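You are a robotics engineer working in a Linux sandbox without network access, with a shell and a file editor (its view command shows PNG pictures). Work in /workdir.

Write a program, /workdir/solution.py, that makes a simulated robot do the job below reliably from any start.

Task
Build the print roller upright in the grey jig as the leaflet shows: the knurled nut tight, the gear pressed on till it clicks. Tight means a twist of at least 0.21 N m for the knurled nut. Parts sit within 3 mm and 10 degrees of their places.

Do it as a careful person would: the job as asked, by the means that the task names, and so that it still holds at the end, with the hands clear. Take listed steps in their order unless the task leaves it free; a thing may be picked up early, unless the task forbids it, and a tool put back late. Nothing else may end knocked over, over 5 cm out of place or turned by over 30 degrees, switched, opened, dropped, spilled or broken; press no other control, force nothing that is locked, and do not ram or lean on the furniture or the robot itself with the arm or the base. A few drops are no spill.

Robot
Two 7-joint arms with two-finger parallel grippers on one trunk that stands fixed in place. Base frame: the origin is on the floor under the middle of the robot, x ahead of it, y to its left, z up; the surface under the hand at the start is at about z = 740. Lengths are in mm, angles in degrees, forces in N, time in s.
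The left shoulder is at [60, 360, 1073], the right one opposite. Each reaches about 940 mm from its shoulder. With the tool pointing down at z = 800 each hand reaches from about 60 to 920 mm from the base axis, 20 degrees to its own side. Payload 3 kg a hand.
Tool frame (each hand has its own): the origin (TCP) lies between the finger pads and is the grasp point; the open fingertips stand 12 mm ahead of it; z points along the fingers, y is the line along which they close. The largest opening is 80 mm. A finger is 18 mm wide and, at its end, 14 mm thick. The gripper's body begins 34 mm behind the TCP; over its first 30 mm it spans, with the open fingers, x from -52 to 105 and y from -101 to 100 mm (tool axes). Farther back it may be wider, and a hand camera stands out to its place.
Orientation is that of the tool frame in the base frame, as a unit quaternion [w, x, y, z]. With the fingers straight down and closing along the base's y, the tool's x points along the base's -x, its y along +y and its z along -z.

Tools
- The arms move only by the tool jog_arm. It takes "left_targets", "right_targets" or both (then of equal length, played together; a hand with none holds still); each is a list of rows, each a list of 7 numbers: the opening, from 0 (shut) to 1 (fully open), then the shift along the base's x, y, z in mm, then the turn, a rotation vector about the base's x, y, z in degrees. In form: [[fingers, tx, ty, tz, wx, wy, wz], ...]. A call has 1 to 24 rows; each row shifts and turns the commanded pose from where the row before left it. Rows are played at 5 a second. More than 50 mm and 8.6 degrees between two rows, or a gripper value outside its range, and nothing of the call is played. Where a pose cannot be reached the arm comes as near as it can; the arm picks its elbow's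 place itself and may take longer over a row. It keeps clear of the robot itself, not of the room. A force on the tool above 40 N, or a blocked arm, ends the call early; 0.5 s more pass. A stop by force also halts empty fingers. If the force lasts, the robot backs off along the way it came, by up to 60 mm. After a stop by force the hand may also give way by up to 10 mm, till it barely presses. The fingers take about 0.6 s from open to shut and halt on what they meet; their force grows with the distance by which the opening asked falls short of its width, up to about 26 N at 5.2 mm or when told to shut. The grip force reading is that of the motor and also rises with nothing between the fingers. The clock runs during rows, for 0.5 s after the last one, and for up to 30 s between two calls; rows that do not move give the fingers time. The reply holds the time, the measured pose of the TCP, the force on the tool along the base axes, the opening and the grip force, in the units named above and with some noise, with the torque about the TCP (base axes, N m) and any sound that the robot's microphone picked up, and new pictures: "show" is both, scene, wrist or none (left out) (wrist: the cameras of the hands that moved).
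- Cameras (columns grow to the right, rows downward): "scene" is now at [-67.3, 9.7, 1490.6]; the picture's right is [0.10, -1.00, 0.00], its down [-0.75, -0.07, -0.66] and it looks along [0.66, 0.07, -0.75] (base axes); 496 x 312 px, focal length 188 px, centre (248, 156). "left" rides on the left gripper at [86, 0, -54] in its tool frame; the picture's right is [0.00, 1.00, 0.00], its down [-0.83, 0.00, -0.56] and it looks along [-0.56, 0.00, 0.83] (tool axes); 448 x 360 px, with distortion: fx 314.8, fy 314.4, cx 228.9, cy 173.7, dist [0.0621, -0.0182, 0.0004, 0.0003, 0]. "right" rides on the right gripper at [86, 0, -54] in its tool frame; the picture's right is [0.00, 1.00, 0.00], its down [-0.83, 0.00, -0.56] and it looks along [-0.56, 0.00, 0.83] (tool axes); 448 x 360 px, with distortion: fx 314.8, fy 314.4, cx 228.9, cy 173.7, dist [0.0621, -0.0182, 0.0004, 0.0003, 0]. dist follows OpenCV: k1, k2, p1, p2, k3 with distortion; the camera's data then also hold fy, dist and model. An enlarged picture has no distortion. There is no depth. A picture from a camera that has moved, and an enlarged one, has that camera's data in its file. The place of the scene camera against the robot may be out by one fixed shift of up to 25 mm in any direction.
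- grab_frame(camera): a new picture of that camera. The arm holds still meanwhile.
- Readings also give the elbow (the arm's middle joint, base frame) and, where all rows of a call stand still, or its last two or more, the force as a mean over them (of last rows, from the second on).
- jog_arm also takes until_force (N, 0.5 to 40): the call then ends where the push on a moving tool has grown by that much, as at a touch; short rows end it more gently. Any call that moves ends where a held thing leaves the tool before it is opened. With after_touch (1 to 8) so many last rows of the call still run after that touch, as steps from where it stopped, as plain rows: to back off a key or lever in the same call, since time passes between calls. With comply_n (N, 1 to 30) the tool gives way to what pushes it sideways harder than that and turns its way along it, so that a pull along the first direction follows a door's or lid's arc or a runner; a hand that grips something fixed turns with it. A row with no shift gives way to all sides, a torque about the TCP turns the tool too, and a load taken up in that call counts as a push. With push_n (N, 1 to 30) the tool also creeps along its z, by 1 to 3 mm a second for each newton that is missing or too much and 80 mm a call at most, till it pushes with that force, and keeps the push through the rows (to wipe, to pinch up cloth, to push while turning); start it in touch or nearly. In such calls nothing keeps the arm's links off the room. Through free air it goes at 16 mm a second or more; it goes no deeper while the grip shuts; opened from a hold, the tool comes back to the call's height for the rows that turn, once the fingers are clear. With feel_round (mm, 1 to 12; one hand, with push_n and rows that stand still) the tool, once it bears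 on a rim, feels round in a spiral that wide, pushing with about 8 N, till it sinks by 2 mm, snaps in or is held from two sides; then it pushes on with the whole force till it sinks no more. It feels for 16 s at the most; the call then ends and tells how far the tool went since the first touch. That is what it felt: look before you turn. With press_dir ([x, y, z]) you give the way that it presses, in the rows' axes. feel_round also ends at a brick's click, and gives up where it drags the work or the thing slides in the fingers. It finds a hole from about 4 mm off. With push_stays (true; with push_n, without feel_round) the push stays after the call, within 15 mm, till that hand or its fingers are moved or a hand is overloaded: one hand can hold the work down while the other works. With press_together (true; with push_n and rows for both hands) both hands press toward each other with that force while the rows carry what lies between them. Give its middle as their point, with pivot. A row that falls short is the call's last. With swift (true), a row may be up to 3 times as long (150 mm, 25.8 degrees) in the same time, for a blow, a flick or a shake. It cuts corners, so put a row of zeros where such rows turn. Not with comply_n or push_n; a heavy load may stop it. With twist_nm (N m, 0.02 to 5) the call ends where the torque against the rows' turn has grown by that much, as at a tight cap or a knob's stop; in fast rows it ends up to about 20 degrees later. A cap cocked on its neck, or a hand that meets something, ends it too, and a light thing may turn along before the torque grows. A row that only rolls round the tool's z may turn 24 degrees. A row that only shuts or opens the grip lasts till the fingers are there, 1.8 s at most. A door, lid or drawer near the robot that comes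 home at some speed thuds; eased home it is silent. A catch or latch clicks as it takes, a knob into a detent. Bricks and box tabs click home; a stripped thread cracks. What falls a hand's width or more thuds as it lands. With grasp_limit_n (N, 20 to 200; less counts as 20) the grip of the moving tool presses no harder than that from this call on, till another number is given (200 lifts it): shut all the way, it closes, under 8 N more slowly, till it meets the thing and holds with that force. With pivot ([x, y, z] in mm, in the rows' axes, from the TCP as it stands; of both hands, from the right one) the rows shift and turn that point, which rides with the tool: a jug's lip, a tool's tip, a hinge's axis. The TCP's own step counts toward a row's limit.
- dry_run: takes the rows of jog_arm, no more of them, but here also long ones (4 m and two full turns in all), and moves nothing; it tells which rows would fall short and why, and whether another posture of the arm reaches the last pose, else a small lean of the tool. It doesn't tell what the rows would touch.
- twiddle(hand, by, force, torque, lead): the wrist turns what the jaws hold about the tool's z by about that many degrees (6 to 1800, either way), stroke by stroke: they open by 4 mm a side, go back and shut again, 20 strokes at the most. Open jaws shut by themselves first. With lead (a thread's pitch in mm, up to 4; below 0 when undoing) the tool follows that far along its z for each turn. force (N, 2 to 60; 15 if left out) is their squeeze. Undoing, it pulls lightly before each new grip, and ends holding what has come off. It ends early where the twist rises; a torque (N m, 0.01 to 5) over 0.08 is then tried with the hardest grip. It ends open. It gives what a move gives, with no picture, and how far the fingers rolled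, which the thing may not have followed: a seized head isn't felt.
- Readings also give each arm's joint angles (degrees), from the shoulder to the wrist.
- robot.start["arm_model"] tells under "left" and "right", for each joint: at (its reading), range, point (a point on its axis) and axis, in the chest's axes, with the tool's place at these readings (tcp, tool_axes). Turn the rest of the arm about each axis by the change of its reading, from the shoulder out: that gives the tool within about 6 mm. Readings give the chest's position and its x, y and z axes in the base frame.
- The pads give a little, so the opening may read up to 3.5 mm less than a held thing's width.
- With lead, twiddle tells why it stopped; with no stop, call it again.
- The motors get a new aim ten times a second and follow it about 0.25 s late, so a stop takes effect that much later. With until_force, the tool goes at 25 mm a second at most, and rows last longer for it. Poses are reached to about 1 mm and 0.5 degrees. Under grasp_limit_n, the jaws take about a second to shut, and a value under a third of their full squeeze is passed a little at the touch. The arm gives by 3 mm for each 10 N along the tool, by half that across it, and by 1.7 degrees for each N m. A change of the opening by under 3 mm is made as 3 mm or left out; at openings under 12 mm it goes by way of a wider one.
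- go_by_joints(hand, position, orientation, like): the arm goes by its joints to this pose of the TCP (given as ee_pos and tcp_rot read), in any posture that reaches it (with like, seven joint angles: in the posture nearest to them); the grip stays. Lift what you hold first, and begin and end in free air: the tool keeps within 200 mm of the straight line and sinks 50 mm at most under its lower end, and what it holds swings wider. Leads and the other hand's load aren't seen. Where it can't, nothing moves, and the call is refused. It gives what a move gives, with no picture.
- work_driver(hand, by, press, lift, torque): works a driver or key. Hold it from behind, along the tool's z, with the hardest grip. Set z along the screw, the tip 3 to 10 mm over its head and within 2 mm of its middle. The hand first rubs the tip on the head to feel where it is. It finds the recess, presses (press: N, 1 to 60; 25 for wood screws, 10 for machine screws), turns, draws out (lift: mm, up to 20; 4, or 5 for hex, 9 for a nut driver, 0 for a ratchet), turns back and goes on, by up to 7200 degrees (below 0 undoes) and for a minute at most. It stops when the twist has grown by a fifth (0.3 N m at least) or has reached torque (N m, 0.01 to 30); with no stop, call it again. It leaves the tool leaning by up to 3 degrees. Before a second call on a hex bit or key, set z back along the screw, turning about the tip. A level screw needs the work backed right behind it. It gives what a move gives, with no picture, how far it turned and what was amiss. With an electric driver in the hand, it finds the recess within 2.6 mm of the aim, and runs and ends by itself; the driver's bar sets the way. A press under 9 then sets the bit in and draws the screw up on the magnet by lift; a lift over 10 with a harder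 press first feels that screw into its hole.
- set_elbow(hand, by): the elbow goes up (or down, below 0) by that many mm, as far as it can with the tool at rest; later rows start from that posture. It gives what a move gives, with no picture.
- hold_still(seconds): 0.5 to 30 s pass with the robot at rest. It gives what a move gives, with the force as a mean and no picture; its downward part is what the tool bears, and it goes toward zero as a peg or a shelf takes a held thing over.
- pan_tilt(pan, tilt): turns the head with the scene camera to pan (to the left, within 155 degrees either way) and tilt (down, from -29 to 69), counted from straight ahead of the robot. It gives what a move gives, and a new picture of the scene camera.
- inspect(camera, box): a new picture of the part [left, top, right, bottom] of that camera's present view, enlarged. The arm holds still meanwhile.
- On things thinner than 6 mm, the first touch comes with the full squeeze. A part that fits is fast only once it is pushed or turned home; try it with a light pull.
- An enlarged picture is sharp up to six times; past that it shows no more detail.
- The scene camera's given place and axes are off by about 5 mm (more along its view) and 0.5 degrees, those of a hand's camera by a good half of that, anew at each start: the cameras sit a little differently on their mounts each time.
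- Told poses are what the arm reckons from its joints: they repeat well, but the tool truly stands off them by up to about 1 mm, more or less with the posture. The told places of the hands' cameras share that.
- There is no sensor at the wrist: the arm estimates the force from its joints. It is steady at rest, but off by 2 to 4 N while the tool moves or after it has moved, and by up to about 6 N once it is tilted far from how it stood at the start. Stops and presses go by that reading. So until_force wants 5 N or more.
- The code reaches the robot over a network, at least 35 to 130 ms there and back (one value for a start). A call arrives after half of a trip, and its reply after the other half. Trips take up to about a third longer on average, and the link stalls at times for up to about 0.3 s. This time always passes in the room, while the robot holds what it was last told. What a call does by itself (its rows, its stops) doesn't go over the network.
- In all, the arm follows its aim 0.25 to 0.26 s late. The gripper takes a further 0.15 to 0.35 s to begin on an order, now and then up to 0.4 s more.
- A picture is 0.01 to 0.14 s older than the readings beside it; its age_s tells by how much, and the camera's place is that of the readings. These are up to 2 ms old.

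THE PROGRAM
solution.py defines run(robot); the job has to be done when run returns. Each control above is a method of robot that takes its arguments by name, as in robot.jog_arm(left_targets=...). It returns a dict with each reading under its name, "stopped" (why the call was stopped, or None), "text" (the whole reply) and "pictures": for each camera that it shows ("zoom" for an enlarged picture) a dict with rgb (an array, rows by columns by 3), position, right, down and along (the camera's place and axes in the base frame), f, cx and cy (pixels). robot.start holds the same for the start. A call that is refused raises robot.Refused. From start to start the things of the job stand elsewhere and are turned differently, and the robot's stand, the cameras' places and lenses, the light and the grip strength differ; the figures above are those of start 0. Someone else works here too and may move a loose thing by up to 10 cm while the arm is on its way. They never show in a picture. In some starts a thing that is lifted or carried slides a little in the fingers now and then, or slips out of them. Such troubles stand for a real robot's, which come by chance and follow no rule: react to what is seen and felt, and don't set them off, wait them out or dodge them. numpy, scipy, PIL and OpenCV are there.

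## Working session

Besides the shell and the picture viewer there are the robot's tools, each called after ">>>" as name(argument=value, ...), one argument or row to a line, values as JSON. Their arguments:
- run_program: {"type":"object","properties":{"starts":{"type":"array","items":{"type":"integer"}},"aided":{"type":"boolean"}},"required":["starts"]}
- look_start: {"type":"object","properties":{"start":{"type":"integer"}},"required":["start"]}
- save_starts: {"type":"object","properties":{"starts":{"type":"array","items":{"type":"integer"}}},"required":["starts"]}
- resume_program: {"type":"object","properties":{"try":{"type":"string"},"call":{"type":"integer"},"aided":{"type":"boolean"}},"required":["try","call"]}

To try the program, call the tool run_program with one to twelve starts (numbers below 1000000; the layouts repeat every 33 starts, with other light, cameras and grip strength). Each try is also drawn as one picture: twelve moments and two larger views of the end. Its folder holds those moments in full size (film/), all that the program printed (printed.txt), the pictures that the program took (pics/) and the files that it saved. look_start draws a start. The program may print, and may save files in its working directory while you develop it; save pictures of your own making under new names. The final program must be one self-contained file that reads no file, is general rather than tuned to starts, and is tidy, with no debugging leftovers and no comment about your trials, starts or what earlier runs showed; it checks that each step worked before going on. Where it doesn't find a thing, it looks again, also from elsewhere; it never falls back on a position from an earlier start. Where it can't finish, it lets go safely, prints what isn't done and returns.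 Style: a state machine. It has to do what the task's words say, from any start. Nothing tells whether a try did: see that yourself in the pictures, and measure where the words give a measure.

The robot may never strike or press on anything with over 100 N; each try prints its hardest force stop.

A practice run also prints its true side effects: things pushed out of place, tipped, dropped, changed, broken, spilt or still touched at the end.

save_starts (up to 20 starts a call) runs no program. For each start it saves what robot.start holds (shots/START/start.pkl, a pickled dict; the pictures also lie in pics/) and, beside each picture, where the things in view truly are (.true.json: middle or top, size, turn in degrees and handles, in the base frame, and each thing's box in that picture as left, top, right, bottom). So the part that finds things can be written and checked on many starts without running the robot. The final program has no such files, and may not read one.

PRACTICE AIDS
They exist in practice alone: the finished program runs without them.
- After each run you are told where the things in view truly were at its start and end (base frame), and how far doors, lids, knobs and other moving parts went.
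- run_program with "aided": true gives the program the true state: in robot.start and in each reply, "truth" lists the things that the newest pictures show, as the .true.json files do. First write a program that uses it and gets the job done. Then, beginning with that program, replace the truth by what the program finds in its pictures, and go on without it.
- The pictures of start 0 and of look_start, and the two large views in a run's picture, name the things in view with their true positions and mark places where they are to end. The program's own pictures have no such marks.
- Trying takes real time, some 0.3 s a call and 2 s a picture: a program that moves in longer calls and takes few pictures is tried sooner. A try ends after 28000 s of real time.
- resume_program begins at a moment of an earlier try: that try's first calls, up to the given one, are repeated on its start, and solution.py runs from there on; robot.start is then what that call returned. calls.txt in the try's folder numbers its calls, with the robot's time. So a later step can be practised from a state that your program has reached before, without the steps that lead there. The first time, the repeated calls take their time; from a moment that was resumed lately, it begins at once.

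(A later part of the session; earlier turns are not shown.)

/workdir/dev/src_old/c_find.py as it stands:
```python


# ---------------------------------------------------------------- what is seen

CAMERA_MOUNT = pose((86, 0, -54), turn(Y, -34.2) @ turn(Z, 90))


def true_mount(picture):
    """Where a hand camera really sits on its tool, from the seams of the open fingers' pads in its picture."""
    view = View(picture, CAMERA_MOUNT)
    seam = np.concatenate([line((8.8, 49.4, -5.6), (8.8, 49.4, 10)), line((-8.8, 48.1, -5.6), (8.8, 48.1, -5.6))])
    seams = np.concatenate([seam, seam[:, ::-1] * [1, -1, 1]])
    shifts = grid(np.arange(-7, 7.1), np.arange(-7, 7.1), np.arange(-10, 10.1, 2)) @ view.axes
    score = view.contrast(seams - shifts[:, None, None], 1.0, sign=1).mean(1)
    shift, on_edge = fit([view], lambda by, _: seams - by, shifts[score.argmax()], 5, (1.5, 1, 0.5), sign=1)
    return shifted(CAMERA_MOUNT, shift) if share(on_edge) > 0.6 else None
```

```bash
cd /workdir; cat src/a_base.py src/e_body.py src/f_arm.py
```

```text
"""Builds the print roller upright in its jig: spindle, discs, rings and spacers, knurled nut, drive gear."""
import itertools
from dataclasses import dataclass
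from functools import cache

import cv2
import numpy as np
from numpy.linalg import inv, norm
from scipy.optimize import least_squares
from scipy.spatial.transform import Rotation

TABLE = 740.0
X, Y, Z = np.eye(3)


# ---------------------------------------------------------------- geometry (mm and degrees; frames are 4 x 4)

def turn(axis, degrees=1.0):
    """Rotation matrix for the rotation vector axis * degrees."""
    return Rotation.from_rotvec(np.multiply(axis, degrees), degrees=True).as_matrix()


def pose(place=(0, 0, 0), axes=np.eye(3)):
    frame = np.zeros(np.shape(place)[:-1] + (4, 4))
    frame[..., :3, :3], frame[..., :3, 3], frame[..., 3, 3] = axes, place, 1
    return frame


def shifted(frame, by):
    """The frame moved along the base's axes."""
    return pose(by) @ frame


def yawed(frame, degrees):
    """The frame turned about the vertical through its origin."""
    return pose(frame[:3, 3], turn(Z, degrees) @ frame[:3, :3])


def nudged(frame, by):
    """The frame moved along (by[:3]) and turned about (by[3:]) its own axes."""
    by = np.asarray(by, float)
    return frame @ pose(by[..., :3], turn(by[..., 3:]))


def step_between(start, end):
    """The shift and the rotation vector, in the base's axes, that lead from one frame to another."""
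    spin = Rotation.from_matrix(end[..., :3, :3] @ np.swapaxes(start[..., :3, :3], -1, -2))
    return np.concatenate([end[..., :3, 3] - start[..., :3, 3], spin.as_rotvec(degrees=True)], axis=-1)


def apply(frames, points):
    """Points given in a frame, or in each of several frames, in the base's axes."""
    moved = np.reshape(points, (-1, 3)) @ np.swapaxes(frames[..., :3, :3], -1, -2) + frames[..., None, :3, 3]
    return moved.reshape(frames.shape[:-2] + np.shape(points))


def unit(vectors):
    return vectors / np.maximum(norm(vectors, axis=-1, keepdims=True), 1e-9)


def wrap(degrees, period=360.0):
    return (degrees + period / 2) % period - period / 2


def heading(vector):
    return np.degrees(np.arctan2(vector[1], vector[0]))


def span(reach, step):
    return np.arange(-reach, reach + 1e-6, step)


def grid(*axes):
    return np.stack(np.meshgrid(*axes, indexing="ij"), axis=-1).reshape(-1, len(axes))


# ---------------------------------------------------------------- the shape and the kinematics of an arm

def lean(toward, degrees):
    """Tool axes with the camera on the side `toward`, and the fingers leaning that way from straight down."""
    return turn(Z, toward) @ turn(Y, -degrees) @ turn(X, 180)


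def shell(low, high, padding):
    """Points (x, y, z, padding) all over the surface of a box."""
    points = grid(*(np.linspace(a, b, 2 + int((b - a) / 14)) for a, b in zip(low, high)), padding)
    return points[((points[:, :3] == low) | (points[:, :3] == high)).any(1)]


@cache
def hand_points(opening):
    finger = np.concatenate([shell((-9, opening / 2, -10), (9, opening / 2 + 15, 12), 2),
                             shell((-10, opening / 2 + 8, -34), (10, opening / 2 + 26, -22), 2)])
    return np.concatenate([finger, finger * [1, -1, 1, 1],
                           shell((-18, -101, -95), (18, 101, -34), 5),      # body
                           shell((-52, -18, -82), (-28, 18, -48), 5),       # box on its back
                           shell((30, -16, -90), (110, 16, -54), 5),        # camera
                           grid(0, (-75, 75), -125, 30),                    # fittings behind the body
                           grid(0, 0, (-105, -140, -175, -210, -245), 55)])  # wrist


def gaps(solids, points):
    """How far each point (x, y, z, padding) is from the nearest solid, up to 30 mm."""
    flat = points.reshape(-1, 4)
    nearest = np.full(len(flat), 30.0)
    for frame, half, rounding in solids:
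        near = np.flatnonzero(flat[:, 2] - flat[:, 3] < frame[2, 3] + half_height(frame, half, rounding) + 30)
        over = np.maximum(abs(apply(inv(frame), flat[near, :3])) - half, 0)
        gap = np.hypot(np.maximum(np.hypot(over[:, 0], over[:, 1]) - rounding, 0), over[:, 2])
        nearest[near] = np.minimum(nearest[near], gap - flat[near, 3])
    return nearest.reshape(points.shape[:-1])


def padded(frames, points):
    """Points (x, y, z, padding) of each of several frames, in the base's axes."""
    moved = apply(frames, points[:, :3])
    return np.concatenate([moved, np.broadcast_to(points[:, 3:], moved.shape[:-1] + (1,))], axis=-1)


def reached(postures):
    return ~np.isnan(postures[..., 0])


class Chain:
    """The joints of an arm. Its methods take many postures at once."""

    SEEDS = np.array([(0, 10, 0, 110, forearm, 60, wrist)
                      for forearm, wrist in ((0, -160), (0, -50), (0, 60), (-130, 0), (130, -90))], float)

    def __init__(self, model, chest):
        self.at = np.array(model["at"])
        self.low, self.high = np.array(model["range"]).T + [[4], [-4]]
        self.points = apply(chest, np.array(model["point"]))
        self.axes = unit(np.array(model["axis"])) @ chest[:3, :3].T
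        self.tool = chest @ pose(model["tcp"], Rotation.from_matrix(np.transpose(model["tool_axes"])).as_matrix())

    def forward(self, postures):
        """The tool's frames, and a point on each joint's axis and its direction."""
        frames, points, axes = pose(np.zeros((len(postures), 3))), [], []
        for point, axis, angles in zip(self.points, self.axes, (postures - self.at).T):
            points.append(apply(frames, point))
            axes.append(frames[:, :3, :3] @ axis)
            spin = turn(axis, angles[:, None])
            frames = frames @ pose(point - spin @ point, spin)
        return frames @ self.tool, np.stack(points, axis=1), np.stack(axes, axis=1)

    def solve(self, goals, postures, high_elbow=True):
        """Postures that reach the goals, found from the given ones; nan where there is none."""
        weights = np.array([1, 1, 1, 5, 5, 5])
        for zeal in np.r_[np.ones(30), np.linspace(1, 0, 10), np.zeros(10)] if high_elbow else np.zeros(20):
            tools, points, axes = self.forward(postures)
            misses = step_between(tools, goals) * weights
            rates = np.concatenate([np.radians(np.cross(axes, tools[:, None, :3, 3] - points)), axes], -1) * weights
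            rates *= ((postures > self.low) & (postures < self.high))[..., None]
            wish = 0.5 * (postures.clip(self.low + 25, self.high - 25) - postures)
            wish[:, :3] += 2 * np.radians(np.cross(axes, points[:, 3:4] - points))[:, :3, 2]
            rest = misses - np.einsum("nj,njk->nk", zeal * wish, rates)
            damped = np.swapaxes(rates, 1, 2) @ rates + 0.02 * np.eye(6)
            change = zeal * wish + (rates @ np.linalg.solve(damped, rest[..., None]))[..., 0]
            change *= 20 / np.maximum(abs(change).max(1, keepdims=True), 20)
            postures = (postures + change).clip(self.low, self.high)
        return np.where(norm(misses, axis=1, keepdims=True) < 0.3, postures, np.nan)

    def postures(self, goals):
        """For each goal the least twisted posture that reaches it; nan where there is none."""
        found = self.solve(np.repeat(goals, len(self.SEEDS), axis=0), np.tile(self.SEEDS, (len(goals), 1)))
        found = found.reshape(len(goals), len(self.SEEDS), 7)
        twist = np.nan_to_num(abs(found[..., [0, 2, 4]]).sum(-1), nan=np.inf)
        return found[np.arange(len(goals)), twist.argmin(1)]

    def links(self, postures):
        """Balls (x, y, z, radius) around the elbow, the forearm and the wrist's joint."""
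        _, points, axes = self.forward(postures)
        elbow, wrist = points[:, 3], points[:, 4]
        centres = [elbow + share * (wrist - elbow) + side * axes[:, joint]
                   for share, joint in ((0, 3), (0.3, 3), (0.6, 5), (0.8, 5), (1, 5)) for side in (-55, 55)]
        return np.insert(np.stack(centres, axis=1), 3, 70.0, axis=-1)


# ---------------------------------------------------------------- an arm at work

OPEN = 80           # the widest opening
HOVER = 70          # how far over a grasp the hand arrives and leaves
MARGIN = 12         # kept from everything while travelling


class Trouble(Exception):
    """A step did not work."""


class Arm:
    def __init__(self, robot, side, rest):
        self.robot, self.side, self.rest = robot, side, rest
        chest = pose(robot.start["chest position"], np.transpose(robot.start["chest axes"]))
        self.chain = Chain(robot.start["arm_model"][side], chest)
        self.picture = robot.start["pictures"][side]
        self.mount = true_mount(self.picture)       # the camera's frame on the tool, once it is known
        self.opening = OPEN
        self.load = None        # the held thing, with its frame on the tool
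        self.heard = ""
        self.read(robot.start)

    def read(self, reply):
        """Takes the readings from a reply, and notices when the load is gone."""
        w, *xyz = reply[f"{self.side}_tcp_rot"]
        self.tool = pose(reply[f"{self.side}_ee_pos"], Rotation.from_quat([*xyz, w]).as_matrix())
        self.posture = np.array(reply[f"{self.side}_joint angles"], float)
        self.width = reply[f"{self.side}_width"]
        self.heard += str(reply.get("heard") or "")
        if self.load and ("left the tool" in (reply["stopped"] or "") or self.width < self.load.kind.width - 6):
            name, self.load = self.load.kind.name, None
            raise Trouble(f"the {name} slipped out of the fingers")
        return reply

    # seeing

    def camera(self):
        return self.tool @ (CAMERA_MOUNT if self.mount is None else self.mount)

    def look(self):
        self.read(self.robot.hold_still(seconds=0.7))
        self.picture = self.robot.grab_frame(camera=self.side)["pictures"][self.side]
        if self.mount is None and self.opening == OPEN:
            self.mount = true_mount(self.picture)
        return View(self.picture, self.camera())

    def look_closely(self, place, radius):
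        """An enlarged view of what lies around a place."""
        self.read(self.robot.hold_still(seconds=0.7))
        view = View(self.picture, self.camera())
        half = radius * view.focal[0] / view.depth(place) * view.size / view.size[1]
        corners = (view.project(place) + [-half, half]).clip(0, view.size)
        reply = self.robot.inspect(camera=self.side, box=[int(value) for value in corners.flat])
        return View(reply["pictures"]["zoom"], self.camera())

    # moving

    def jog(self, steps, **options):
        """Plays steps as rows. Returns whether a touch that was asked for ended them."""
        rows = np.insert(np.asarray(steps, float), 0, self.opening / OPEN, axis=1)
        for some in np.array_split(rows, -(-len(rows) // 24)):
            stopped = self.read(self.robot.jog_arm(**{f"{self.side}_targets": some.tolist()}, **options))["stopped"]
            if stopped and not options:
                raise Trouble(f"the {self.side} arm was stopped: {stopped}")
            if stopped:
                return True
        return False

    def glide(self, goal, pace=20, **options):
        """Goes straight to a frame, by `pace` mm a row. Returns whether a touch ended the move."""
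        step = step_between(self.tool, goal)
        count = 1 + int(max(norm(step[:3]) / pace, norm(step[3:]) / 4))
        return self.jog(np.tile(step / count, (count, 1)), **options)

    def feel(self, goal, force=8, pace=3.5):
        """Goes gently toward a frame until it touches something. Returns by how many mm it fell short."""
        short = np.inf
        while True:         # a touch counts once it is felt twice at the same place
            touched = self.glide(goal, pace, until_force=force)
            short, before = norm(step_between(self.tool, goal)[:3]), short
            if not touched or short < 2.5 or short > before - 1.5:
                return short

    def rise(self, height):
        if self.tool[2, 3] < height:
            self.glide(shifted(self.tool, Z * (height - self.tool[2, 3])))

    def set_fingers(self, opening):
        self.opening, self.load = opening, None
        self.jog(np.zeros((4, 6)))

    def grip(self, thing):
        self.set_fingers(0)
        if not -4.5 < self.width - thing.kind.width < 6:
            raise Trouble(f"the fingers closed to {self.width:.0f} mm, not on the {thing.kind.name}")
        frame = inv(self.tool) @ thing.frame
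        square_to_pads = turn(unit(np.cross(Y, frame[:3, 2])), np.degrees(np.arcsin(frame[1, 2])))
        self.load = Thing(thing.kind, pose(frame[:3, 3], square_to_pads @ frame[:3, :3]))

    # planning

    def solids(self):
        """The arm as an obstacle for the other one."""
        balls = [*self.chain.links(self.posture[None])[0], (*apply(self.tool, -110 * Z), 130)]
        return [solid for *centre, radius in balls for solid in placed(pose(centre), [drum(2 * radius, -radius, radius)])]

    def rate(self, tools, opening, solids, lift=HOVER):
        """How well the hand can come down by `lift` to each of some frames: 0 with ease, -inf not at all."""
        room = np.min([gaps(solids, padded(shifted(tools, Z * lift * share), hand_points(opening))).min(1)
                       for share in (0, 0.3, 0.65, 1)], axis=0)
        marks, free = np.full(len(tools), -np.inf), np.flatnonzero(room > 0)
        high = self.chain.postures(shifted(tools[free], Z * lift))
        free, high = free[reached(high)], high[reached(high)]
        low = self.chain.solve(tools[free], high, high_elbow=False)
        free, ends = free[reached(low)], np.stack([high, low])[:, reached(low)]
        slack = np.minimum(ends - self.chain.low, self.chain.high - ends).min((0, 2))
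        elbow, wrist = ends[..., [3, 5]].min(0).T
        elbow_room = np.min([gaps(solids, self.chain.links(end)).min(1) for end in ends], axis=0)
        wants = (np.array([[8], [25], [50], [20], [15]]) - [room[free], elbow_room, elbow, wrist, slack]).clip(0)
        marks[free] = np.where(elbow_room > MARGIN, [-0.2, -0.02, -0.02, -0.02, -0.04] @ wants ** 2, -np.inf)
        return marks

    def room(self, postures, solids):
        """How far the arm and its load are from the nearest solid in each posture."""
        points = [hand_points(self.load.kind.width if self.load else self.opening)]
        for frame, half, rounding in self.load.solids if self.load else ():
            corner = half + [rounding, rounding, 0]
            points.append(padded(frame, shell(-corner, corner, 2)))
        hand = padded(self.chain.forward(postures)[0], np.concatenate(points))
        return gaps(solids, np.concatenate([hand, self.chain.links(postures)], axis=1)).min(1)

    def route(self, goal, solids):
        """Postures from here to the goal between which the joints can go straight, clear of the solids."""
        end = self.chain.postures(goal[None])[0]
        if not reached(end):
            raise Trouble(f"the {self.side} hand can't reach its goal")
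        nodes = []
        for frame, posture in ((self.tool, self.posture), (goal, end)):
            inward = unit((self.chain.points[0] - frame[:3, 3]) * [1, 1, 0])
            detours = grid((0, 80, 160, 250), (0, 70, 180), (0, 120))[1:] @ [Z, inward, -Y]
            vias = self.chain.solve(shifted(frame, detours), np.tile(posture, (len(detours), 1)))
            vias = np.vstack([posture, vias[reached(vias)]])
            nodes.append([tuple(posture), *map(tuple, vias[self.room(vias, solids) > MARGIN])])

        @cache
        def clear(start, stop):
            postures = np.linspace(start, stop, 2 + int(abs(np.subtract(stop, start)).max()))
            room, places = self.room(postures, solids), self.chain.forward(postures)[0][:, :3, 3]
            swing = norm(places - np.linspace(places[0], places[-1], len(places)), axis=1).max()
            dip = places[[0, -1], 2].min() - places[:, 2].min()
            return swing < 180 and dip < 40 and (room > np.linspace(*room[[0, -1]].clip(max=MARGIN), len(room)) - 2).all()

        routes = [(nodes[0][0], first, second, nodes[1][0]) for first, second in itertools.product(*nodes)]
        for route in sorted(routes, key=lambda route: norm(np.diff(route, axis=0)[:, :6], axis=1).sum()):
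            if all(map(clear, route, route[1:])):
                return np.array(list(dict.fromkeys(route)))
        raise Trouble(f"the {self.side} hand finds no clear way")

    def swing(self, posture):
        """Goes to a posture by the joints; in two halves if the robot finds no way for the whole."""
        tool = self.chain.forward(posture[None])[0][0]
        *xyz, w = Rotation.from_matrix(tool[:3, :3]).as_quat()
        if abs(posture - self.posture).max() < 4:       # too little for go_by_joints
            return self.glide(tool)
        try:
            reply = self.read(self.robot.go_by_joints(hand=self.side, position=tool[:3, 3].tolist(),
                                                      orientation=[w, *xyz], like=posture.tolist()))
        except self.robot.Refused:
            if abs(posture - self.posture).max() < 40:
                raise
            self.swing((self.posture + posture) / 2)
            return self.swing(posture)
        if reply["stopped"] or norm(step_between(self.tool, tool)) > 8:
            raise Trouble(f"the {self.side} arm didn't get to its goal: {reply['stopped']}")

    def travel(self, goal, solids):
        """Goes to a frame on a planned way."""
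        for posture in self.route(goal, solids)[1:]:
            self.swing(posture)
```

```bash
cd /workdir; cat src/c_find.py src/d_things.py
```

```text
CAMERA_MOUNT = pose((86, 0, -54), turn(Y, -34.2) @ turn(Z, 90))


def true_mount(picture):
    """Where a hand camera really sits on its tool, from the seams of the open fingers' pads in its picture."""
    view = View(picture, CAMERA_MOUNT, fingers_hide=False)
    seam = np.concatenate([line((8.8, 49.4, -5.6), (8.8, 49.4, 10)), line((-8.8, 48.1, -5.6), (8.8, 48.1, -5.6))])
    seams = np.concatenate([seam, seam[:, ::-1] * [1, -1, 1]])
    seams = apply(inv(CAMERA_MOUNT), seams)
    seen, _ = search([view], seams, CAMERA_MOUNT, grid(span(7, 1), span(7, 1), span(10, 2), 0, 0, 0), 1.0, sign=1)
    seen, share = settle([view], seams, seen, (5, 5, 5, 0, 0, 0), (1.5, 1, 0.5), sign=1)
    return CAMERA_MOUNT @ inv(seen) @ CAMERA_MOUNT if share > 0.6 else None


# ---------------------------------------------------------------- the things of the job
# A solid is (frame, half sizes, rounding): a box whose footprint is widened by `rounding` all round.

def box(low, high):
    return pose(np.add(low, high) / 2), np.subtract(high, low) / 2, 0.0


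def drum(diameter, low, high):
    return pose((0, 0, (low + high) / 2)), np.array([0, 0, (high - low) / 2]), diameter / 2


def placed(frame, solids):
    return [(frame @ own, half, rounding) for own, half, rounding in solids]


def half_height(frame, half, rounding):
    return abs(frame[2, :3]) @ half + norm(frame[2, :2]) * rounding


@dataclass(frozen=True, eq=False)
class Kind:
    name: str
    width: float            # between the fingers
    height: float           # of its frame over what it lies on
    period: float           # the turn after which it looks the same; 0 if it is round
    outline: np.ndarray     # its edges as seen from above, in its frame
    sketch: np.ndarray      # a rough, level outline to search for
    solids: list
    proof: float            # the share of its outline that has to be seen
    tint: tuple = ((-9, 9),) * 3    # bounds of its brightness, redness and blueness against the table
    rests: tuple = ((0, 0),)    # by how much it may lie raised and pitched


@dataclass(eq=False)
class Thing:
    kind: Kind
    frame: np.ndarray
    read: bool = False      # whether its print was read, so that its frame's z is known to be its upper side

    @property
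    def place(self):
        return self.frame[:3, 3]

    @property
    def tilt(self):
        return heading((self.frame[2, 2], norm(self.frame[:2, 2])))

    @property
    def depth(self):
        """How far it reaches below its middle."""
        return max(self.place[2] - frame[2, 3] + half_height(frame, *size) for frame, *size in self.solids)

    @property
    def solids(self):
        return placed(self.frame, self.kind.solids)


def part(name, width, thickness, period, rim, hole, proof, tint):
    """A kind of flat part with a hole. Its frame lies in its middle; its outline has the top face on its left."""
    half = thickness / 2
    rounds = circle(width, count=64), circle(2 * norm(hole[:, 0], axis=1).mean(), count=32)
    outline, sketch = (np.concatenate([outer, inner[:, ::-1]]) + half * Z for outer, inner in ((rim, hole), rounds))
    return Kind(name, width, half, period, outline, sketch, [drum(width + 1, -half, half)], proof, tint)


def teeth(count, root, tip):
    corners = ((-0.34, root), (-0.16, tip), (0.16, tip), (0.34, root))
    return polygon([turn(Z, (tooth + share) * 360 / count) @ X * radius
                    for tooth in range(count) for share, radius in corners], 1)


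def flanks(start, end, count):
    """A line and its mirror image across the x-z plane."""
    return np.concatenate([line(start, end, count) * [1, side, 1] for side in (1, -1)])


def rung(x, half_width, height, count=6):
    return line((x, -half_width, height), (x, half_width, height), count)


DISC = part("bearer disc", 52.8, 8, 90, circle(52.8), square(14.8), 0.72, ((-0.6, 1.5), (-0.2, 0.2), (-0.25, 0.25)))
RED = part("red ring", 51.5, 20, 90, circle(51.5), square(14.8), 0.65, ((-1.2, 0.6), (0.45, 1.5), (-0.4, 0.2)))
BLUE = part("blue ring", 51.5, 20, 90, circle(51.5), square(14.8), 0.65, ((-1.2, 0.6), (-0.9, -0.1), (0.25, 0.9)))
SPACER = part("white spacer", 36, 9, 0, circle(36), circle(20.8), 0.7, ((0.0, 1.5), (-0.2, 0.2), (-0.25, 0.25)))
NUT = part("knurled nut", 31.5, 12, 0, circle(31.5), circle(10.4), 0.55, ((-1.0, 0.8), (0.0, 0.45), (-1.6, -0.4)))
GEAR = part("gear", 43.5, 11, 18, teeth(20, 18, 22), circle(7.7, count=24), 0.45,
            ((-2.0, -0.25), (-0.2, 0.2), (-0.2, 0.25)))
PARTS, RINGS = [DISC, RED, BLUE, SPACER, NUT, GEAR], [RED, BLUE]
LEVEL = 5           # the tilt up to which a part lies flat
FLIP = pose(axes=turn(X, 180))

# The strokes of a fern on a ring's rim as the leaflet shows it: x, y, x, y, ... in fifths of a mm, y downward.
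FERN = ((6, 69, 19, 58), (10, 37, 21, 58, 42, 72, 60, 50, 68, 25), (16, 32, 26, 51, 42, 62), (28, 30, 36, 44, 48, 54),
        (38, 24, 44, 37, 55, 45), (47, 19, 52, 30, 60, 36), (54, 17, 58, 26, 64, 30), (62, 22, 79, 8))

# The spindle's frame lies in its middle, with x toward its tip. It rests in its cradle, or aslant on the table.
SPINDLE = Kind("spindle", 14, 29, 360,
               np.concatenate([flanks((-64, 7, 7), (60, 7, 7), 24), flanks((52, 7, 7), (58, 4.7, 4.7), 3),
                               flanks((-87, 6, 6), (-70, 6, 6), 5), flanks((74, 3.5, 0), (87, 3.5, 0), 5),
                               rung(52, 7, 7), rung(58, 4.7, 4.7), rung(-87, 6, 6), rung(-90, 4.5, 4.5),
                               *(circle(28, x, 24)[7:18] @ turn(Y, -90) for x in (-68, -64))]),
               np.concatenate([flanks((-70, 7, 3), (60, 7, 3), 24), flanks((-90, 6, 3), (-70, 6, 3), 8),
                               flanks((58, 4, 3), (90, 4, 3), 6), rung(-90, 6, 3, 8), rung(54, 7, 3),
                               rung(-69, 14, 3, 10), rung(-63, 14, 3, 10)]),
               [box((-90, -7, -7), (90, 7, 7)), box((-68, -14, -14), (-64, 14, 14))],
               0.68, rests=((0, 0), (-19, 3.4)))

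# The jig's frame lies on top of its socket.
JIG = Kind("jig", 40, 30, 90, np.concatenate([square(40, 0, 8), square(12.5, -1, 12)]),
           np.concatenate([square(40, 0, 12), square(13.5, 0, 6)]),
           [box((-45, -45, -30), (45, 45, -21)), box((-20, -20, -30), (20, 20, 0))], 0.65)
FOOT, COLLAR, TIP = -20, 6, 160     # heights on the standing spindle, over the jig's frame
LEAD, THREAD = 1.5, 9.0             # the pitch of its thread, and the way that the nut goes on it
CRADLE = [box((-58, -19, -29), (50, 19, -23)),      # in the frame of the spindle that lies in it
          box((-56, -17, -29), (-44, 17, 3)), box((36, -17, -29), (48, 17, 3))]
OTHER_WORK = [box((165, -95, -30), (800, 62, -6)), box((295, -150, -30), (800, 150, 40))]      # behind the jig

# The leaflet's frame lies in the middle of its lower edge. It leans back, and the wall is right behind it.
SHEET = pose(axes=turn(X, 62))
LEAFLET_OUTLINE = apply(SHEET, np.concatenate([line((210, 0, 0), (-210, 0, 0), 20),
                                               line((-210, 0, 0), (-210, 200, 0)), line((210, 200, 0), (210, 0, 0))]))
LEAFLET = placed(SHEET, [box((-214, 0, -60), (214, 302, 3))]) + [box((-214, 50, 0), (214, 200, 90))]
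WALL = [box((-2000, 205, -740), (2000, 400, 1500))]

BUILD = [SPINDLE, DISC, RED, SPACER, BLUE, SPACER, RED, SPACER, BLUE, DISC, NUT, GEAR]      # as the leaflet shows


def edges_in_view(view, kind, frame, rough=False):
    """The edges of a thing that face the camera, in its frame."""
    if kind not in PARTS:
        return kind.outline
    outline, eye, radius = kind.sketch if rough else kind.outline, apply(inv(frame), view.place), kind.width / 2
    near, far = (outline * [1, 1, np.copysign(1, side * eye[2])] for side in (1, -1))
    facing = (np.cross(near[:, 1] - near[:, 0], Z) * (eye - near[:, 0])).sum(1) > 0
    reach, steepness = norm(near[:, 0, :2], axis=1), abs(eye[2]) / norm(eye[:2])
    wall, see_through = facing & (reach > 0.7 * radius), facing & (steepness * reach > 1.5 * kind.height)
    edges = [near[wall | (steepness > 0.2)], far[wall | see_through]]
    if steepness < 1.5:
        side = line((radius, 0, -kind.height), (radius, 0, kind.height), round(kind.height * 0.6))
        edges += [side @ turn(Z, -heading(eye) + sense * np.degrees(np.arccos(radius / norm(eye[:2]))))
                  for sense in (1, -1)]
    return np.concatenate(edges)


def tinted(view, kind, frame):
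    """The share of a thing's upper side that has, against the table around it, the colour of its kind."""
    colours = view.sample(view.project(apply(frame, circle(0.75 * kind.width, kind.height * frame[2, 2])[:, 0])))
    table = view.colour(frame[:3, 3] + circle(kind.width + 40)[:, 0])
    red, green, blue = np.log((colours + 5) / (table + 5)).T
    tints, (low, high) = np.transpose([(red + green + blue) / 3, red - green, blue - green]), np.transpose(kind.tint)
    return ((low < tints) & (tints < high)).all(1).mean()


def has_face(view, kind, frame):
    """Whether the face around a part's hole has the colour of its kind, and is lighter than the hole."""
    face, hole = (view.colour(apply(frame, circle(size, kind.height)[:, 0])) for size in (0.75 * kind.width, 3))
    return tinted(view, kind, frame) > 0.45 and np.log((face + 5) / (hole + 5)).mean() > 0


def measure(view, kind, frame):
    """The exact frame of a thing that shows within some mm of a frame, and the share of its outline seen there."""
    yaws = span(kind.period / 2, kind.period / 16) if kind in PARTS and kind.period else span(4, 1)
    nudges = grid(span(6, 1.2), span(6, 1.2), 0, 0, 0, yaws if kind.period else 0)
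    fits = []
    for rise, pitch in kind.rests:
        height = TABLE + kind.height + rise
        fit = pose(view.at_height(frame[:3, 3], height), turn(Z, heading(frame[:, 0])) @ turn(Y, pitch))
        fit, _ = search([view], kind.outline, fit, nudges, 1.2)
        fit, share = settle([view], kind.outline, fit, (3, 3, 0.3, 0, 0, 5 * bool(kind.period)))
        fits.append((pose(view.at_height(fit[:3, 3], height), fit[:3, :3]), share))
    return max(fits, key=lambda fit: fit[1])


def find(top_view, kind):
    """The frames of the things of a kind that a picture shows, the clearest first."""
    view = top_view.view
    yaws = [0] if kind in PARTS else np.arange(-kind.period / 2, kind.period / 2, 5)
    matches = [(score, shifted(frame, shift))
               for frame in (pose((0, 0, TABLE + kind.height), turn(Z, yaw)) for yaw in yaws)
               for score, shift in top_view.matches(apply(frame, kind.sketch), 0.35 if kind in PARTS else 0.48)]
    frames = [frame for _, frame in sorted(matches, key=lambda match: -match[0])]
    frames = [frame for frame in frames if has_face(view, kind, frame)] if kind in PARTS else frames[:3]
    fits = sorted((measure(view, kind, frame) for frame in frames), key=lambda fit: -fit[1])
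    return [frame for frame, share in fits
            if share > kind.proof and view.shows(apply(frame, kind.outline[:, 0])).mean() > 0.75]


def measure_fallen(view, kind, frame):
    """As `measure`, for a thing that may lean on something or stand on its edge."""
    def resting(fit, leeway):
        lowest = TABLE + Thing(kind, fit).depth
        return pose(view.at_height(fit[:3, 3], np.clip(fit[2, 3], lowest, lowest + leeway)), fit[:3, :3])

    turns = (span(4, 2), span(4, 2), 0) if kind in PARTS else (span(3, 3), span(0.6, 0.6), span(0.6, 0.6))
    for step in (3, 3, 1.5, 0.8):
        nudges = grid(span(2, 1), span(2, 1), span(2, 1), *turns) * step
        frame, _ = search([view], edges_in_view(view, kind, frame, rough=True), frame, nudges, 0.7 * step)
        frame = resting(frame, 0 if kind in PARTS else 10)
    if kind in PARTS and kind.period:
        nudges = grid(0, 0, 0, 0, 0, span(kind.period / 2, kind.period / 24))
        frame, _ = search([view], edges_in_view(view, kind, frame), frame, nudges, 0.6)
    for reaches in ((2, 1.2), (1.2, 0.7, 0.5)):
        spread = (8, 8, 8, 3, 3, 3 * bool(kind.period))
        frame, share = settle([view], edges_in_view(view, kind, frame), frame, spread, reaches)
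    return resting(frame, 40), share


def suspects(top_view, kind):
    """Rough frames, the likeliest first, in which a picture may show a fallen thing of a kind."""
    view, matches, frames = top_view.view, [], []
    middle = view.at_height(view.place + view.axes[2], TABLE + 18)
    for yaw, pitch in grid(range(0, 360, 15), (15, 35, 50, 62, 72)) if kind in PARTS else grid(range(0, 360, 4), 3):
        frame, centred = pose(middle, turn(Z, yaw) @ turn(Y, pitch)), middle * [-1, -1, 0]
        outline = view.at_height(apply(frame, edges_in_view(view, kind, frame, rough=True)), middle[2]) + centred
        matches += [(score, shifted(frame, centred + shift)) for score, shift in top_view.matches(outline, 0.28)]
    for _, frame in sorted(matches, key=lambda match: -match[0]):
        if all(norm(frame[:3, 3] - other[:3, 3]) > 15 for other in frames):
            frames.append(frame)
    return [frame for frame in frames if tinted(view, kind, frame) > 0.12]


def measure_again(view, thing):
    """A thing as a close view shows it; None if it isn't there any more."""
    flat, fallen = measure(view, thing.kind, thing.frame), measure_fallen(view, thing.kind, thing.frame)
    frame, share = flat if flat[1] > max(0.6, fallen[1] - 0.2) else fallen
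    upward = thing.frame[:3, 2] if thing.kind in (*RINGS, NUT) else Z      # the others fit either way up
    return Thing(thing.kind, frame if frame[:3, 2] @ upward > -0.2 else frame @ FLIP, thing.read) if share > 0.6 else None


def fern_match(view, frame):
    """How well (up to 1) a ring's rim shows a fern that is the right way up in the ring's frame."""
    rim = turn(Z, heading(apply(inv(frame), view.place)) + np.degrees(span(32, 0.2)[:, None] / 25.9)) @ X * 25.9
    unrolled = view.sample(view.project(apply(frame, rim - span(10, 0.2)[:, None, None] * Z))).max(-1)
    fern = cv2.polylines(np.ones((82, 86), np.float32), [np.int32(xy).reshape(-1, 2) for xy in FERN], False, 0, 3)
    return cv2.matchTemplate(unrolled, cv2.GaussianBlur(fern, (0, 0), 1.5), cv2.TM_CCOEFF_NORMED).max()


def find_leaflet(views, jig):
    """The frame of the leaflet, which stands to the left of the jig."""
    fits = []
    for yaw in span(12, 3):
        frame = pose((jig[0, 3], jig[1, 3] + 220, TABLE), turn(Z, yaw))
        frame, _ = search(views, LEAFLET_OUTLINE, frame, grid(span(240, 8), span(120, 8), 0, 0, 0, 0), 8, sign=1)
        nudges = grid(span(16, 2), span(16, 2), 0, 0, 0, span(3, 0.6))
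        fits.append(search(views, LEAFLET_OUTLINE, frame, nudges, 2.5, sign=1))
    frame, score = max(fits, key=lambda fit: fit[1])
    return frame if score > 0.6 else None


class Bench:
    """What is known of the work place."""

    def __init__(self):
        self.things = []        # the loose ones
        self.jig = self.leaflet = self.cradle = None
        self.built = 0          # how many steps of BUILD are done
        self.toward = 90        # the way the fingers point at the roller, which has to be square to it

    def of_kind(self, kind):
        return [thing for thing in self.things if thing.kind is kind]

    def alike(self, thing):
        return [known for known in self.of_kind(thing.kind) if norm(known.place - thing.place) < 20]

    def forget(self, thing):
        self.things = [known for known in self.things if known not in self.alike(thing)]

    def missing(self):
        needed = BUILD[self.built:]
        return [kind for kind in dict.fromkeys(needed) if len(self.of_kind(kind)) < needed.count(kind)]

    def notice(self, view):
        """Takes in the loose things that a picture shows lying flat, unless more is known of them already."""
        top_view = TopView(view)
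        for kind in PARTS + [SPINDLE] * (SPINDLE in self.missing()):
            frames = [frame for frame in find(top_view, kind) if not self.hides(view.place, frame[:3, 3])]
            for thing in (Thing(kind, frame) for frame in frames[:BUILD[self.built:].count(kind)]):
                if not any(known.read or known.tilt > LEVEL for known in self.alike(thing)):
                    self.forget(thing)
                    self.things.append(thing)
        if self.cradle is None and self.of_kind(SPINDLE):
            self.cradle = self.of_kind(SPINDLE)[0].frame

    def explains(self, view, place):
        """Whether what a picture shows at a place is something that is known."""
        sight = np.insert(view.at_height(place, TABLE + np.arange(0, 40, 4)[:, None]), 3, 0, axis=1)
        known = placed(self.jig, OTHER_WORK) + [solid for thing in self.things for solid in thing.solids]
        return self.hides(view.place, place) or gaps(known, sight).min() <= 0

    def hides(self, eye, place):
        """Whether the line of sight to a place ends on the leaflet, with its drawings of parts, or on the roller."""
        sight = np.insert(np.linspace(eye, place, 60), 3, 0, axis=1)
        return gaps(placed(self.leaflet, LEAFLET) + self.roller(self.built), sight).min() <= 0

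    def seat(self, step):
        """The frame in which the thing of a step ends."""
        if step == 0:
            return nudged(self.jig, (0, 0, (FOOT + TIP) / 2, 0, -90, 0))
        kind = BUILD[step]
        top = TIP - 4 if kind is GEAR else COLLAR + sum(2 * below.height for below in BUILD[1:step + 1])
        return nudged(self.jig, (0, 0, top - kind.height, 0, 0, 90 if kind in (NUT, GEAR) else self.toward))

    def roller(self, built):
        """The solids of the roller after so many steps."""
        return [solid for step in range(built) for solid in placed(self.seat(step), BUILD[step].solids)]

    def solids(self, without=(), built=None):
        """All that the arms keep clear of. Until the leaflet is found, that is all below its top."""
        trunk = [box((-200, -140, 0), (60, 140, 1600)), *(placed(pose((60, y, 0)), [drum(180, 0, 980)])[0] for y in (-360, 360))]
        if self.leaflet is None:
            return [*trunk, box((200, -2000, 0), (2000, 2000, 1015)), box((-2000, 520, 0), (2000, 900, 2000))]
        return ([*trunk, box((-2000, -2000, 0), (2000, 2000, TABLE - 12))] + self.roller(built or self.built)
                + placed(self.jig, JIG.solids + OTHER_WORK) + ([] if self.cradle is None else placed(self.cradle, CRADLE))
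                + placed(self.leaflet, LEAFLET) + placed(pose(self.leaflet[:3, 3]), WALL)
                + [solid for thing in self.things if thing not in without for solid in thing.solids])
```

```bash
cd /workdir; cat dev/wrap.py; cat dev/sm.py; cat dev/dv.py; ls runs | tail -20; sed -n 55,85p runs/047_start39/log.txt | cut -c1-260
```

```text
# ======== development logging
import time as _t
np.set_printoptions(precision=1, suppress=True, linewidth=200)
_NM={'bearer':DISC,'red print':RED,'blue print':BLUE,'white sp':SPACER,'knurled':NUT,'black dr':GEAR,'square sp':SPINDLE}
class _Rob:
    def __init__(s,r): s.r=r; s.start=r.start; s.Refused=r.Refused; s.n=0; s.t=0; s.truth=[]; s.log=open('log.txt','w'); s.pics={}
    def __getattr__(s,name):
        f=getattr(s.r,name)
        def g(**k):
            try: r=f(**k)
            except s.Refused as e: s.say('!! refused',name,e,{a:np.round(b,2) for a,b in k.items() if a in('position','like')}); raise
            s.n+=1; s.t=r.get('time_s',s.t)
            if r.get('truth') and r.get('pictures'): s.truth=r['truth']
            ex={a:b for a,b in r.items() if b and (a in('stopped','heard','fingers rolled','strokes') or 'reach' in a or 'short' in a)}
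            if ex: ex={a:str(b).replace('the force on the tool changed by as much as was asked','touch').split('; the commanded')[0] for a,b in ex.items()}
            if ex: s.say('   ',name,{a:b for a,b in k.items() if 'targets' not in a and a not in('like','orientation','position')},ex,r.get('left_ee_pos'),r.get('left_contact_force'),r.get('left_wrist_torque'))
            return r
        return g
    def say(s,*a): print(f'{s.n} {s.t:.0f}s',*a,file=s.log,flush=True)
def _true(rob,kind,place):
    ts=[t for t in rob.truth if any(t['name'].startswith(n) and k is kind for n,k in _NM.items())]
    if ts:
        t=min(ts,key=lambda t:norm(t['centre']-place)); return f"true {t['centre']} yaw {wrap(t['yaw'],90)} tilt {t['tilt']}"
    return ''
def _fr(f): return f"{f[:3,3]} az{heading(f[:,0]):.1f} up{f[:3,2]*57.3}"
def _patch(cls,name,after):
    f=getattr(cls,name)
    def g(self,*a,**k):
        t0=_t.process_time()
        try: r=f(self,*a,**k)
        except Trouble as e: self.robot.say('!!',name,e); raise
        after(self,r,a,_t.process_time()-t0); return r
    g.__name__=name; setattr(cls,name,g)
_patch(Arm,'route',lambda s,r,a,t: setattr(s,'_r',r))
_patch(Arm,'travel',lambda s,r,a,t: s.robot.say('    travel',s.side,len(s._r),s.tool[:3,3],s.posture.astype(int),(s.posture-s._r[-1]).astype(int),f'{t:.1f}'))
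_patch(Arm,'feel',lambda s,r,a,t: s.robot.say('    feel',f'{r:.1f}',s.tool[:3,3]))
_patch(Arm,'grip',lambda s,r,a,t: s.robot.say('    grip',s.width,s.load.frame[:3,3]))
_patch(Job,'measure_load',lambda s,r,a,t: s.robot.say('  load',r,_last[-1][1],s.arm.load.frame[:3,3],_fr(s.arm.tool@s.arm.load.frame),_true(s.robot,s.arm.load.kind,s.arm.tool[:3,3])))
_patch(Job,'measure_spindle',lambda s,r,a,t: s.robot.say('  spindle',r,[l[1] for l in _last[-2:]],(_last[-2][0]-s.bench.jig)[:3,3],s.arm.load.frame[:3,3],_fr(s.arm.tool@s.arm.load.frame),_true(s.robot,s.arm.load.kind,s.arm.tool[:3,3])))
_patch(Job,'choose',lambda s,r,a,t: s.robot.say('choose',s.bench.built,r.__name__,s.plan and (s.plan.thing.kind.name,s.plan.arm.side,s.plan.purpose,round(float(s.plan.mark),1),_fr(s.plan.tool)),len(s.bench.things),f'{t:.1f}'))
_patch(Job,'approach',lambda s,r,a,t: s.robot.say('  approach',r.__name__,_shares[-1],_fr(s.plan.thing.frame),_true(s.robot,s.plan.thing.kind,s.plan.thing.place)))
_patch(Job,'survey',lambda s,r,a,t: s.robot.say('survey',_fr(s.bench.jig),_fr(s.bench.leaflet),[(t.kind.name[:3],t.place[:2].astype(int).tolist()) for t in s.bench.things],f'{t:.1f}'))
_patch(Job,'locate_socket',lambda s,r,a,t: s.robot.say('socket',_fr(s.bench.jig),_last[-1][1],s.left.mount[:3,3]))
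_patch(Job,'inspect',lambda s,r,a,t: s.robot.say('  inspect',s.bench.built,_fr(_last[-1][0]),_last[-1][1]))
_shares=[0]; _measure=measure
def measure(v,k,f):
    import sys
    r=_measure(v,k,f)
    if sys._getframe(1).f_code.co_name=='measure_again': _shares[:]=[round(float(r[1]),2)]
    return r
_mf=measure_fallen
def measure_fallen(v,k,f):
    import sys
    r=_mf(v,k,f); who=sys._getframe(1).f_code.co_name
    if who!='measure_again' or _shares[-1]<0.8: _R[0].say('   fallen',who,k.name,f'{r[1]:.2f} flat {_shares[-1]}',_fr(r[0]),*([f'fern {fern_match(v,r[0]):.2f} {fern_match(v,r[0]@FLIP):.2f}'] if who=='read_print' else []),_true(_R[0],k,r[0][:3,3]))
    return r
_last=[]; _settle=settle
def settle(*a,**k):
    f,s=_settle(*a,**k); _last[:]=_last[-3:]+[(f,round(float(s),2))]; return f,s
_V=View.__init__; _views=[]; _pics=[]
def _vi(self,picture,camera,**k):
    _V(self,picture,camera,**k)
    if not k and not any(picture is p for p in _pics):
        _pics.append(picture); _views.append((_R[0].n,dict(picture,rgb=cv2.imencode('.png',np.asarray(picture['rgb']))[1]),camera,_R[0].truth))
View.__init__=_vi; _R=[]
def run(robot):
    import pickle
    r=_Rob(robot); _R[:]=[r]
    try: Job(r).run()
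    finally: pickle.dump(_views,open('views.pkl','wb'))
# short summary of runs: sm.py 037
import sys,glob,re,collections
for d in sorted(sum((glob.glob(f'/workdir/runs/{a}_start*') for a in sys.argv[1:]),[]),key=lambda d:int(d.split('start')[1])):
    L=open(d+'/log.txt').read().splitlines()
    ap=[float(m.group(1)) for l in L if (m:=re.search(r'approach (?:pick|slide) ([\d.]+)',l))]
    ld=[float(m.group(1)) for l in L if (m:=re.search(r'load \w+ ([\d.]+)',l))]
    ins=[(l.split()[3],l.split()[-1]) for l in L if ' inspect ' in l and '!!' not in l and float(l.split()[-1])<0.85]
    sp=[m.group(1) for l in L if (m:=re.search(r'spindle \w+ (\[.*?\])',l))]
    print(d.split('/')[-1],L[-1].split()[:2],'ap',sorted(ap)[:2],'ld',sorted(ld)[:2],'sp',*sp,'ins',' '.join(':'.join(i) for i in ins),'touch',sum('touch' in l for l in L),'rechoose',sum('approach choose' in l for l in L),'tw',sum('twiddle' in l for l in L),sum('twist_nm' in l for l in L),'heard',[m.group(1) for l in L if (m:=re.search(r"'heard': '(.*?)'",l))])
    for l in L:
        if '!!' in l: print('     ',l[:170])
import glob,pickle,json,sys,os,time
for f in sorted(glob.glob('/workdir/src/*.py')): exec(compile(open(f).read(),f,'exec'),globals())
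np.set_printoptions(precision=2,suppress=True,linewidth=200)
def load(run):
    idx,T=pickle.load(open(f'/workdir/runs/{run}/idx.pkl','rb'))
    for k,d in idx.items():
        d['rgb']=cv2.imread(f'/workdir/runs/{run}/{k}.png')[:,:,::-1].copy(); d['tool']=pose(*d['tcp'])
    return idx,T
def draw(v,M,k=1,col=(0,255,0),im=None):
    if im is None: im=cv2.resize(v.image[:,:,::-1].astype(np.uint8),None,fx=k,fy=k,interpolation=cv2.INTER_CUBIC)
    for u in v.project(M[:,0]):
        if np.abs(u).max()<5000: cv2.circle(im,tuple(int(round(((a+.5)*k-.5)*16)) for a in u),16,col,-1,cv2.LINE_AA,4)
    return im
def tile(ims,c,out='/workdir/dev/a.png'):
    H=max(i.shape[0] for i in ims);W=max(i.shape[1] for i in ims)
    ims=[np.pad(i,((0,H-i.shape[0]),(0,W-i.shape[1]),(0,0))) for i in ims]
    while len(ims)%c: ims.append(ims[0]*0)
    cv2.imwrite(out,np.vstack([np.hstack(ims[i:i+c]) for i in range(0,len(ims),c)]))
def q2m(q): return Rotation.from_quat([q[1],q[2],q[3],q[0]]).as_matrix()
R15=['014_start0','014_start19']+[f'015_start{s}' for s in (1,2,4,5,6,8,11,13,16,25,27,31)]
R25=[f'025_start{s}' for s in (33,36,40,42,43,45)]
def views(run):
    V=pickle.load(open(f'/workdir/runs/{run}/views.pkl','rb')); out=[]
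    if 'rgb' in V[0][1]:
        for n,p,cam,truth in V:
            p=dict(p,rgb=cv2.imdecode(p['rgb'],1)); v=View(p,cam); v.n=n; v.truth=truth; v.pic=p; out.append(v)
        return out
    fs=[f for f in sorted(glob.glob(f'/workdir/runs/{run}/pics/*.png')) if not os.path.basename(f).startswith('000')]
    if len(V)>len(fs): V=[v for v,w in zip(V,V[1:]+[None]) if not (w and w[1].get('dist') is None and v[1].get('dist') is not None)]
    assert len(fs)==len(V),(len(fs),len(V))
    for f,(n,p,cam,truth) in zip(fs,V):
        p=dict(p,rgb=cv2.imread(f)[:,:,::-1].copy()); v=View(p,cam); v.n=n; v.truth=truth; v.pic=p; v.file=f; out.append(v)
    return out
042_start20
042_start4
043_start1
043_start10
043_start11
043_start16
043_start19
043_start21
043_start28
043_start9
044_start34
044_start37
045_start34
045_start37
045_start44
045_start49
046_start37
046_start44
047_start39
047_start60
108 259s     travel left 2 [830.1 299.5 949.6] [ -1  49   5  61   8  68 -90] [0 0 0 0 0 0 0] 0.1
110 261s    fallen read_print red ring 0.93 flat 0.12 [830.9 152.1 750.3] az-0.5 up[-0.2 -0.6 57.3] fern 0.71 0.42 true [830.0, 152.0, 750.0] yaw 0.0 tilt 0
110 261s choose 0 approach ('red ring', 'left', 'set aside', -6.3, '[830.  150.3 756.4] az0.0 up[ 14.8  -0.  -55.3]') 12 6.1
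111 270s     travel left 2 [830.1 150.1 826.1] [  14   56    1   71   -8   37 -158] [0 0 0 0 0 0 0] 0.1
115 275s   approach pick 0.94 [830.3 151.5 750. ] az0.1 up[ 0.   0.  57.3] true [830.0, 152.0, 750.0] yaw 0.0 tilt 0
116 278s     feel 1.1 [831.4 151.2 756.3]
117 280s     grip 50.8 [-2.7  0.   5.8]
119 284s     travel left 2 [448.9 -79.8 827. ] [ 41  27   7 123 -38  23 -98] [0 0 0 0 0 0 0] 0.1
120 289s     jog_arm {'until_force': 8} {'stopped': 'stopped in row 20 (left hand): touch'} [450.5, -80.5, 760.0] [0.4, -2.8, 0.2] [0.25, 0.13, 0.04]
121 290s     feel 2.8 [449.1 -79.8 760. ]
124 295s choose 0 approach ('spindle', 'left', 'mount', -9.3, '[712.4 317.9 771. ] az0.0 up[ -0.   12.4 -55.9]') 12 2.0
125 300s     travel left 2 [712.5 318.  840.9] [   6   36    0  101  -17   44 -161] [0 0 0 0 0 0 0] 0.1
129 305s   approach pick 0.92 [712.9 319.8 769. ] az0.1 up[ 0.   0.  57.3] true [713.0, 320.0, 769.0] yaw 0.0 tilt 90
130 308s     feel 0.3 [712.9 319.1 770.8]
131 310s     grip 13.9 [ 0.1 -0.3  1.7]
134 317s     travel left 3 [713.  184.4 879.6] [  40   37  -20  121 -153   64    0] [0 0 0 0 0 0 0] 0.2
135 320s     travel right 2 [714.4   4.5 999.6] [  9  36  20  83  13  52 -72] [-1  0  2  0 -1  0  0] 0.1
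138 325s     travel right 2 [ 399.5 -429.9 1100.3] [ -9 -37  -1 149  -1  68 -10] [0 0 0 0 0 0 0] 0.1
138 325s   spindle True [0.89, 0.87] [ 0.1 -0.   2.2] [-1.9 -0.3  0.4] [713.4 184.7 877.7] az-40.0 up[-57.3  -0.1   0.2] true [713.0, 185.0, 880.0] yaw 0.0 tilt 0
140 329s     feel 0.6 [714.3 184.7 842.4]
143 336s     travel left 2 [714.7 165.1 964.9] [ 24  41   2  74 -36  85 -53] [0 0 0 0 0 0 0] 0.1
145 337s   inspect 1 [716.  184.8 776.4] az-0.1 up[ 0.   0.  57.3] 0.85
145 337s choose 1 approach ('bearer disc', 'left', 'mount', -0.1, '[390.4 169.6 757. ] az94.3 up[ -2.8  36.7 -43.9]') 11 1.3
146 341s     travel left 2 [390.3 169.7 827. ] [ 28  16  11 138 -35  61 -17] [ 1  0 -1  0  0  0  0] 0.1
150 346s   approach pick 0.85 [389.6 173.2 744. ] az5.5 up[ 0.   0.  57.3] true [389.0, 173.0, 744.0] yaw 5.0 tilt 0
151 350s     feel 1.0 [389.9 172.  756.4]
152 351s     grip 52.5 [-7.1 -0.2 10.3]
155 357s     travel left 3 [715.4 183.9 966.5] [ 24  39   0  77 -36  83 -53] [0 0 0 0 0 0 0] 0.1
157 358s   load True 0.81 [-6.5 -0.1 10. ] [715.4 185.3 954.7] az89.6 up[-0.   0.9 57.3] true [715.0, 185.0, 954.0] yaw 0.0 tilt 0
160 367s     feel 0.5 [714.8 183.2 836. ]
163 371s     travel left 2 [715.3 164.6 965.6] [ 25  41   1  74 -36  85 -53] [0 0 0 0 0 0 0] 0.1
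```

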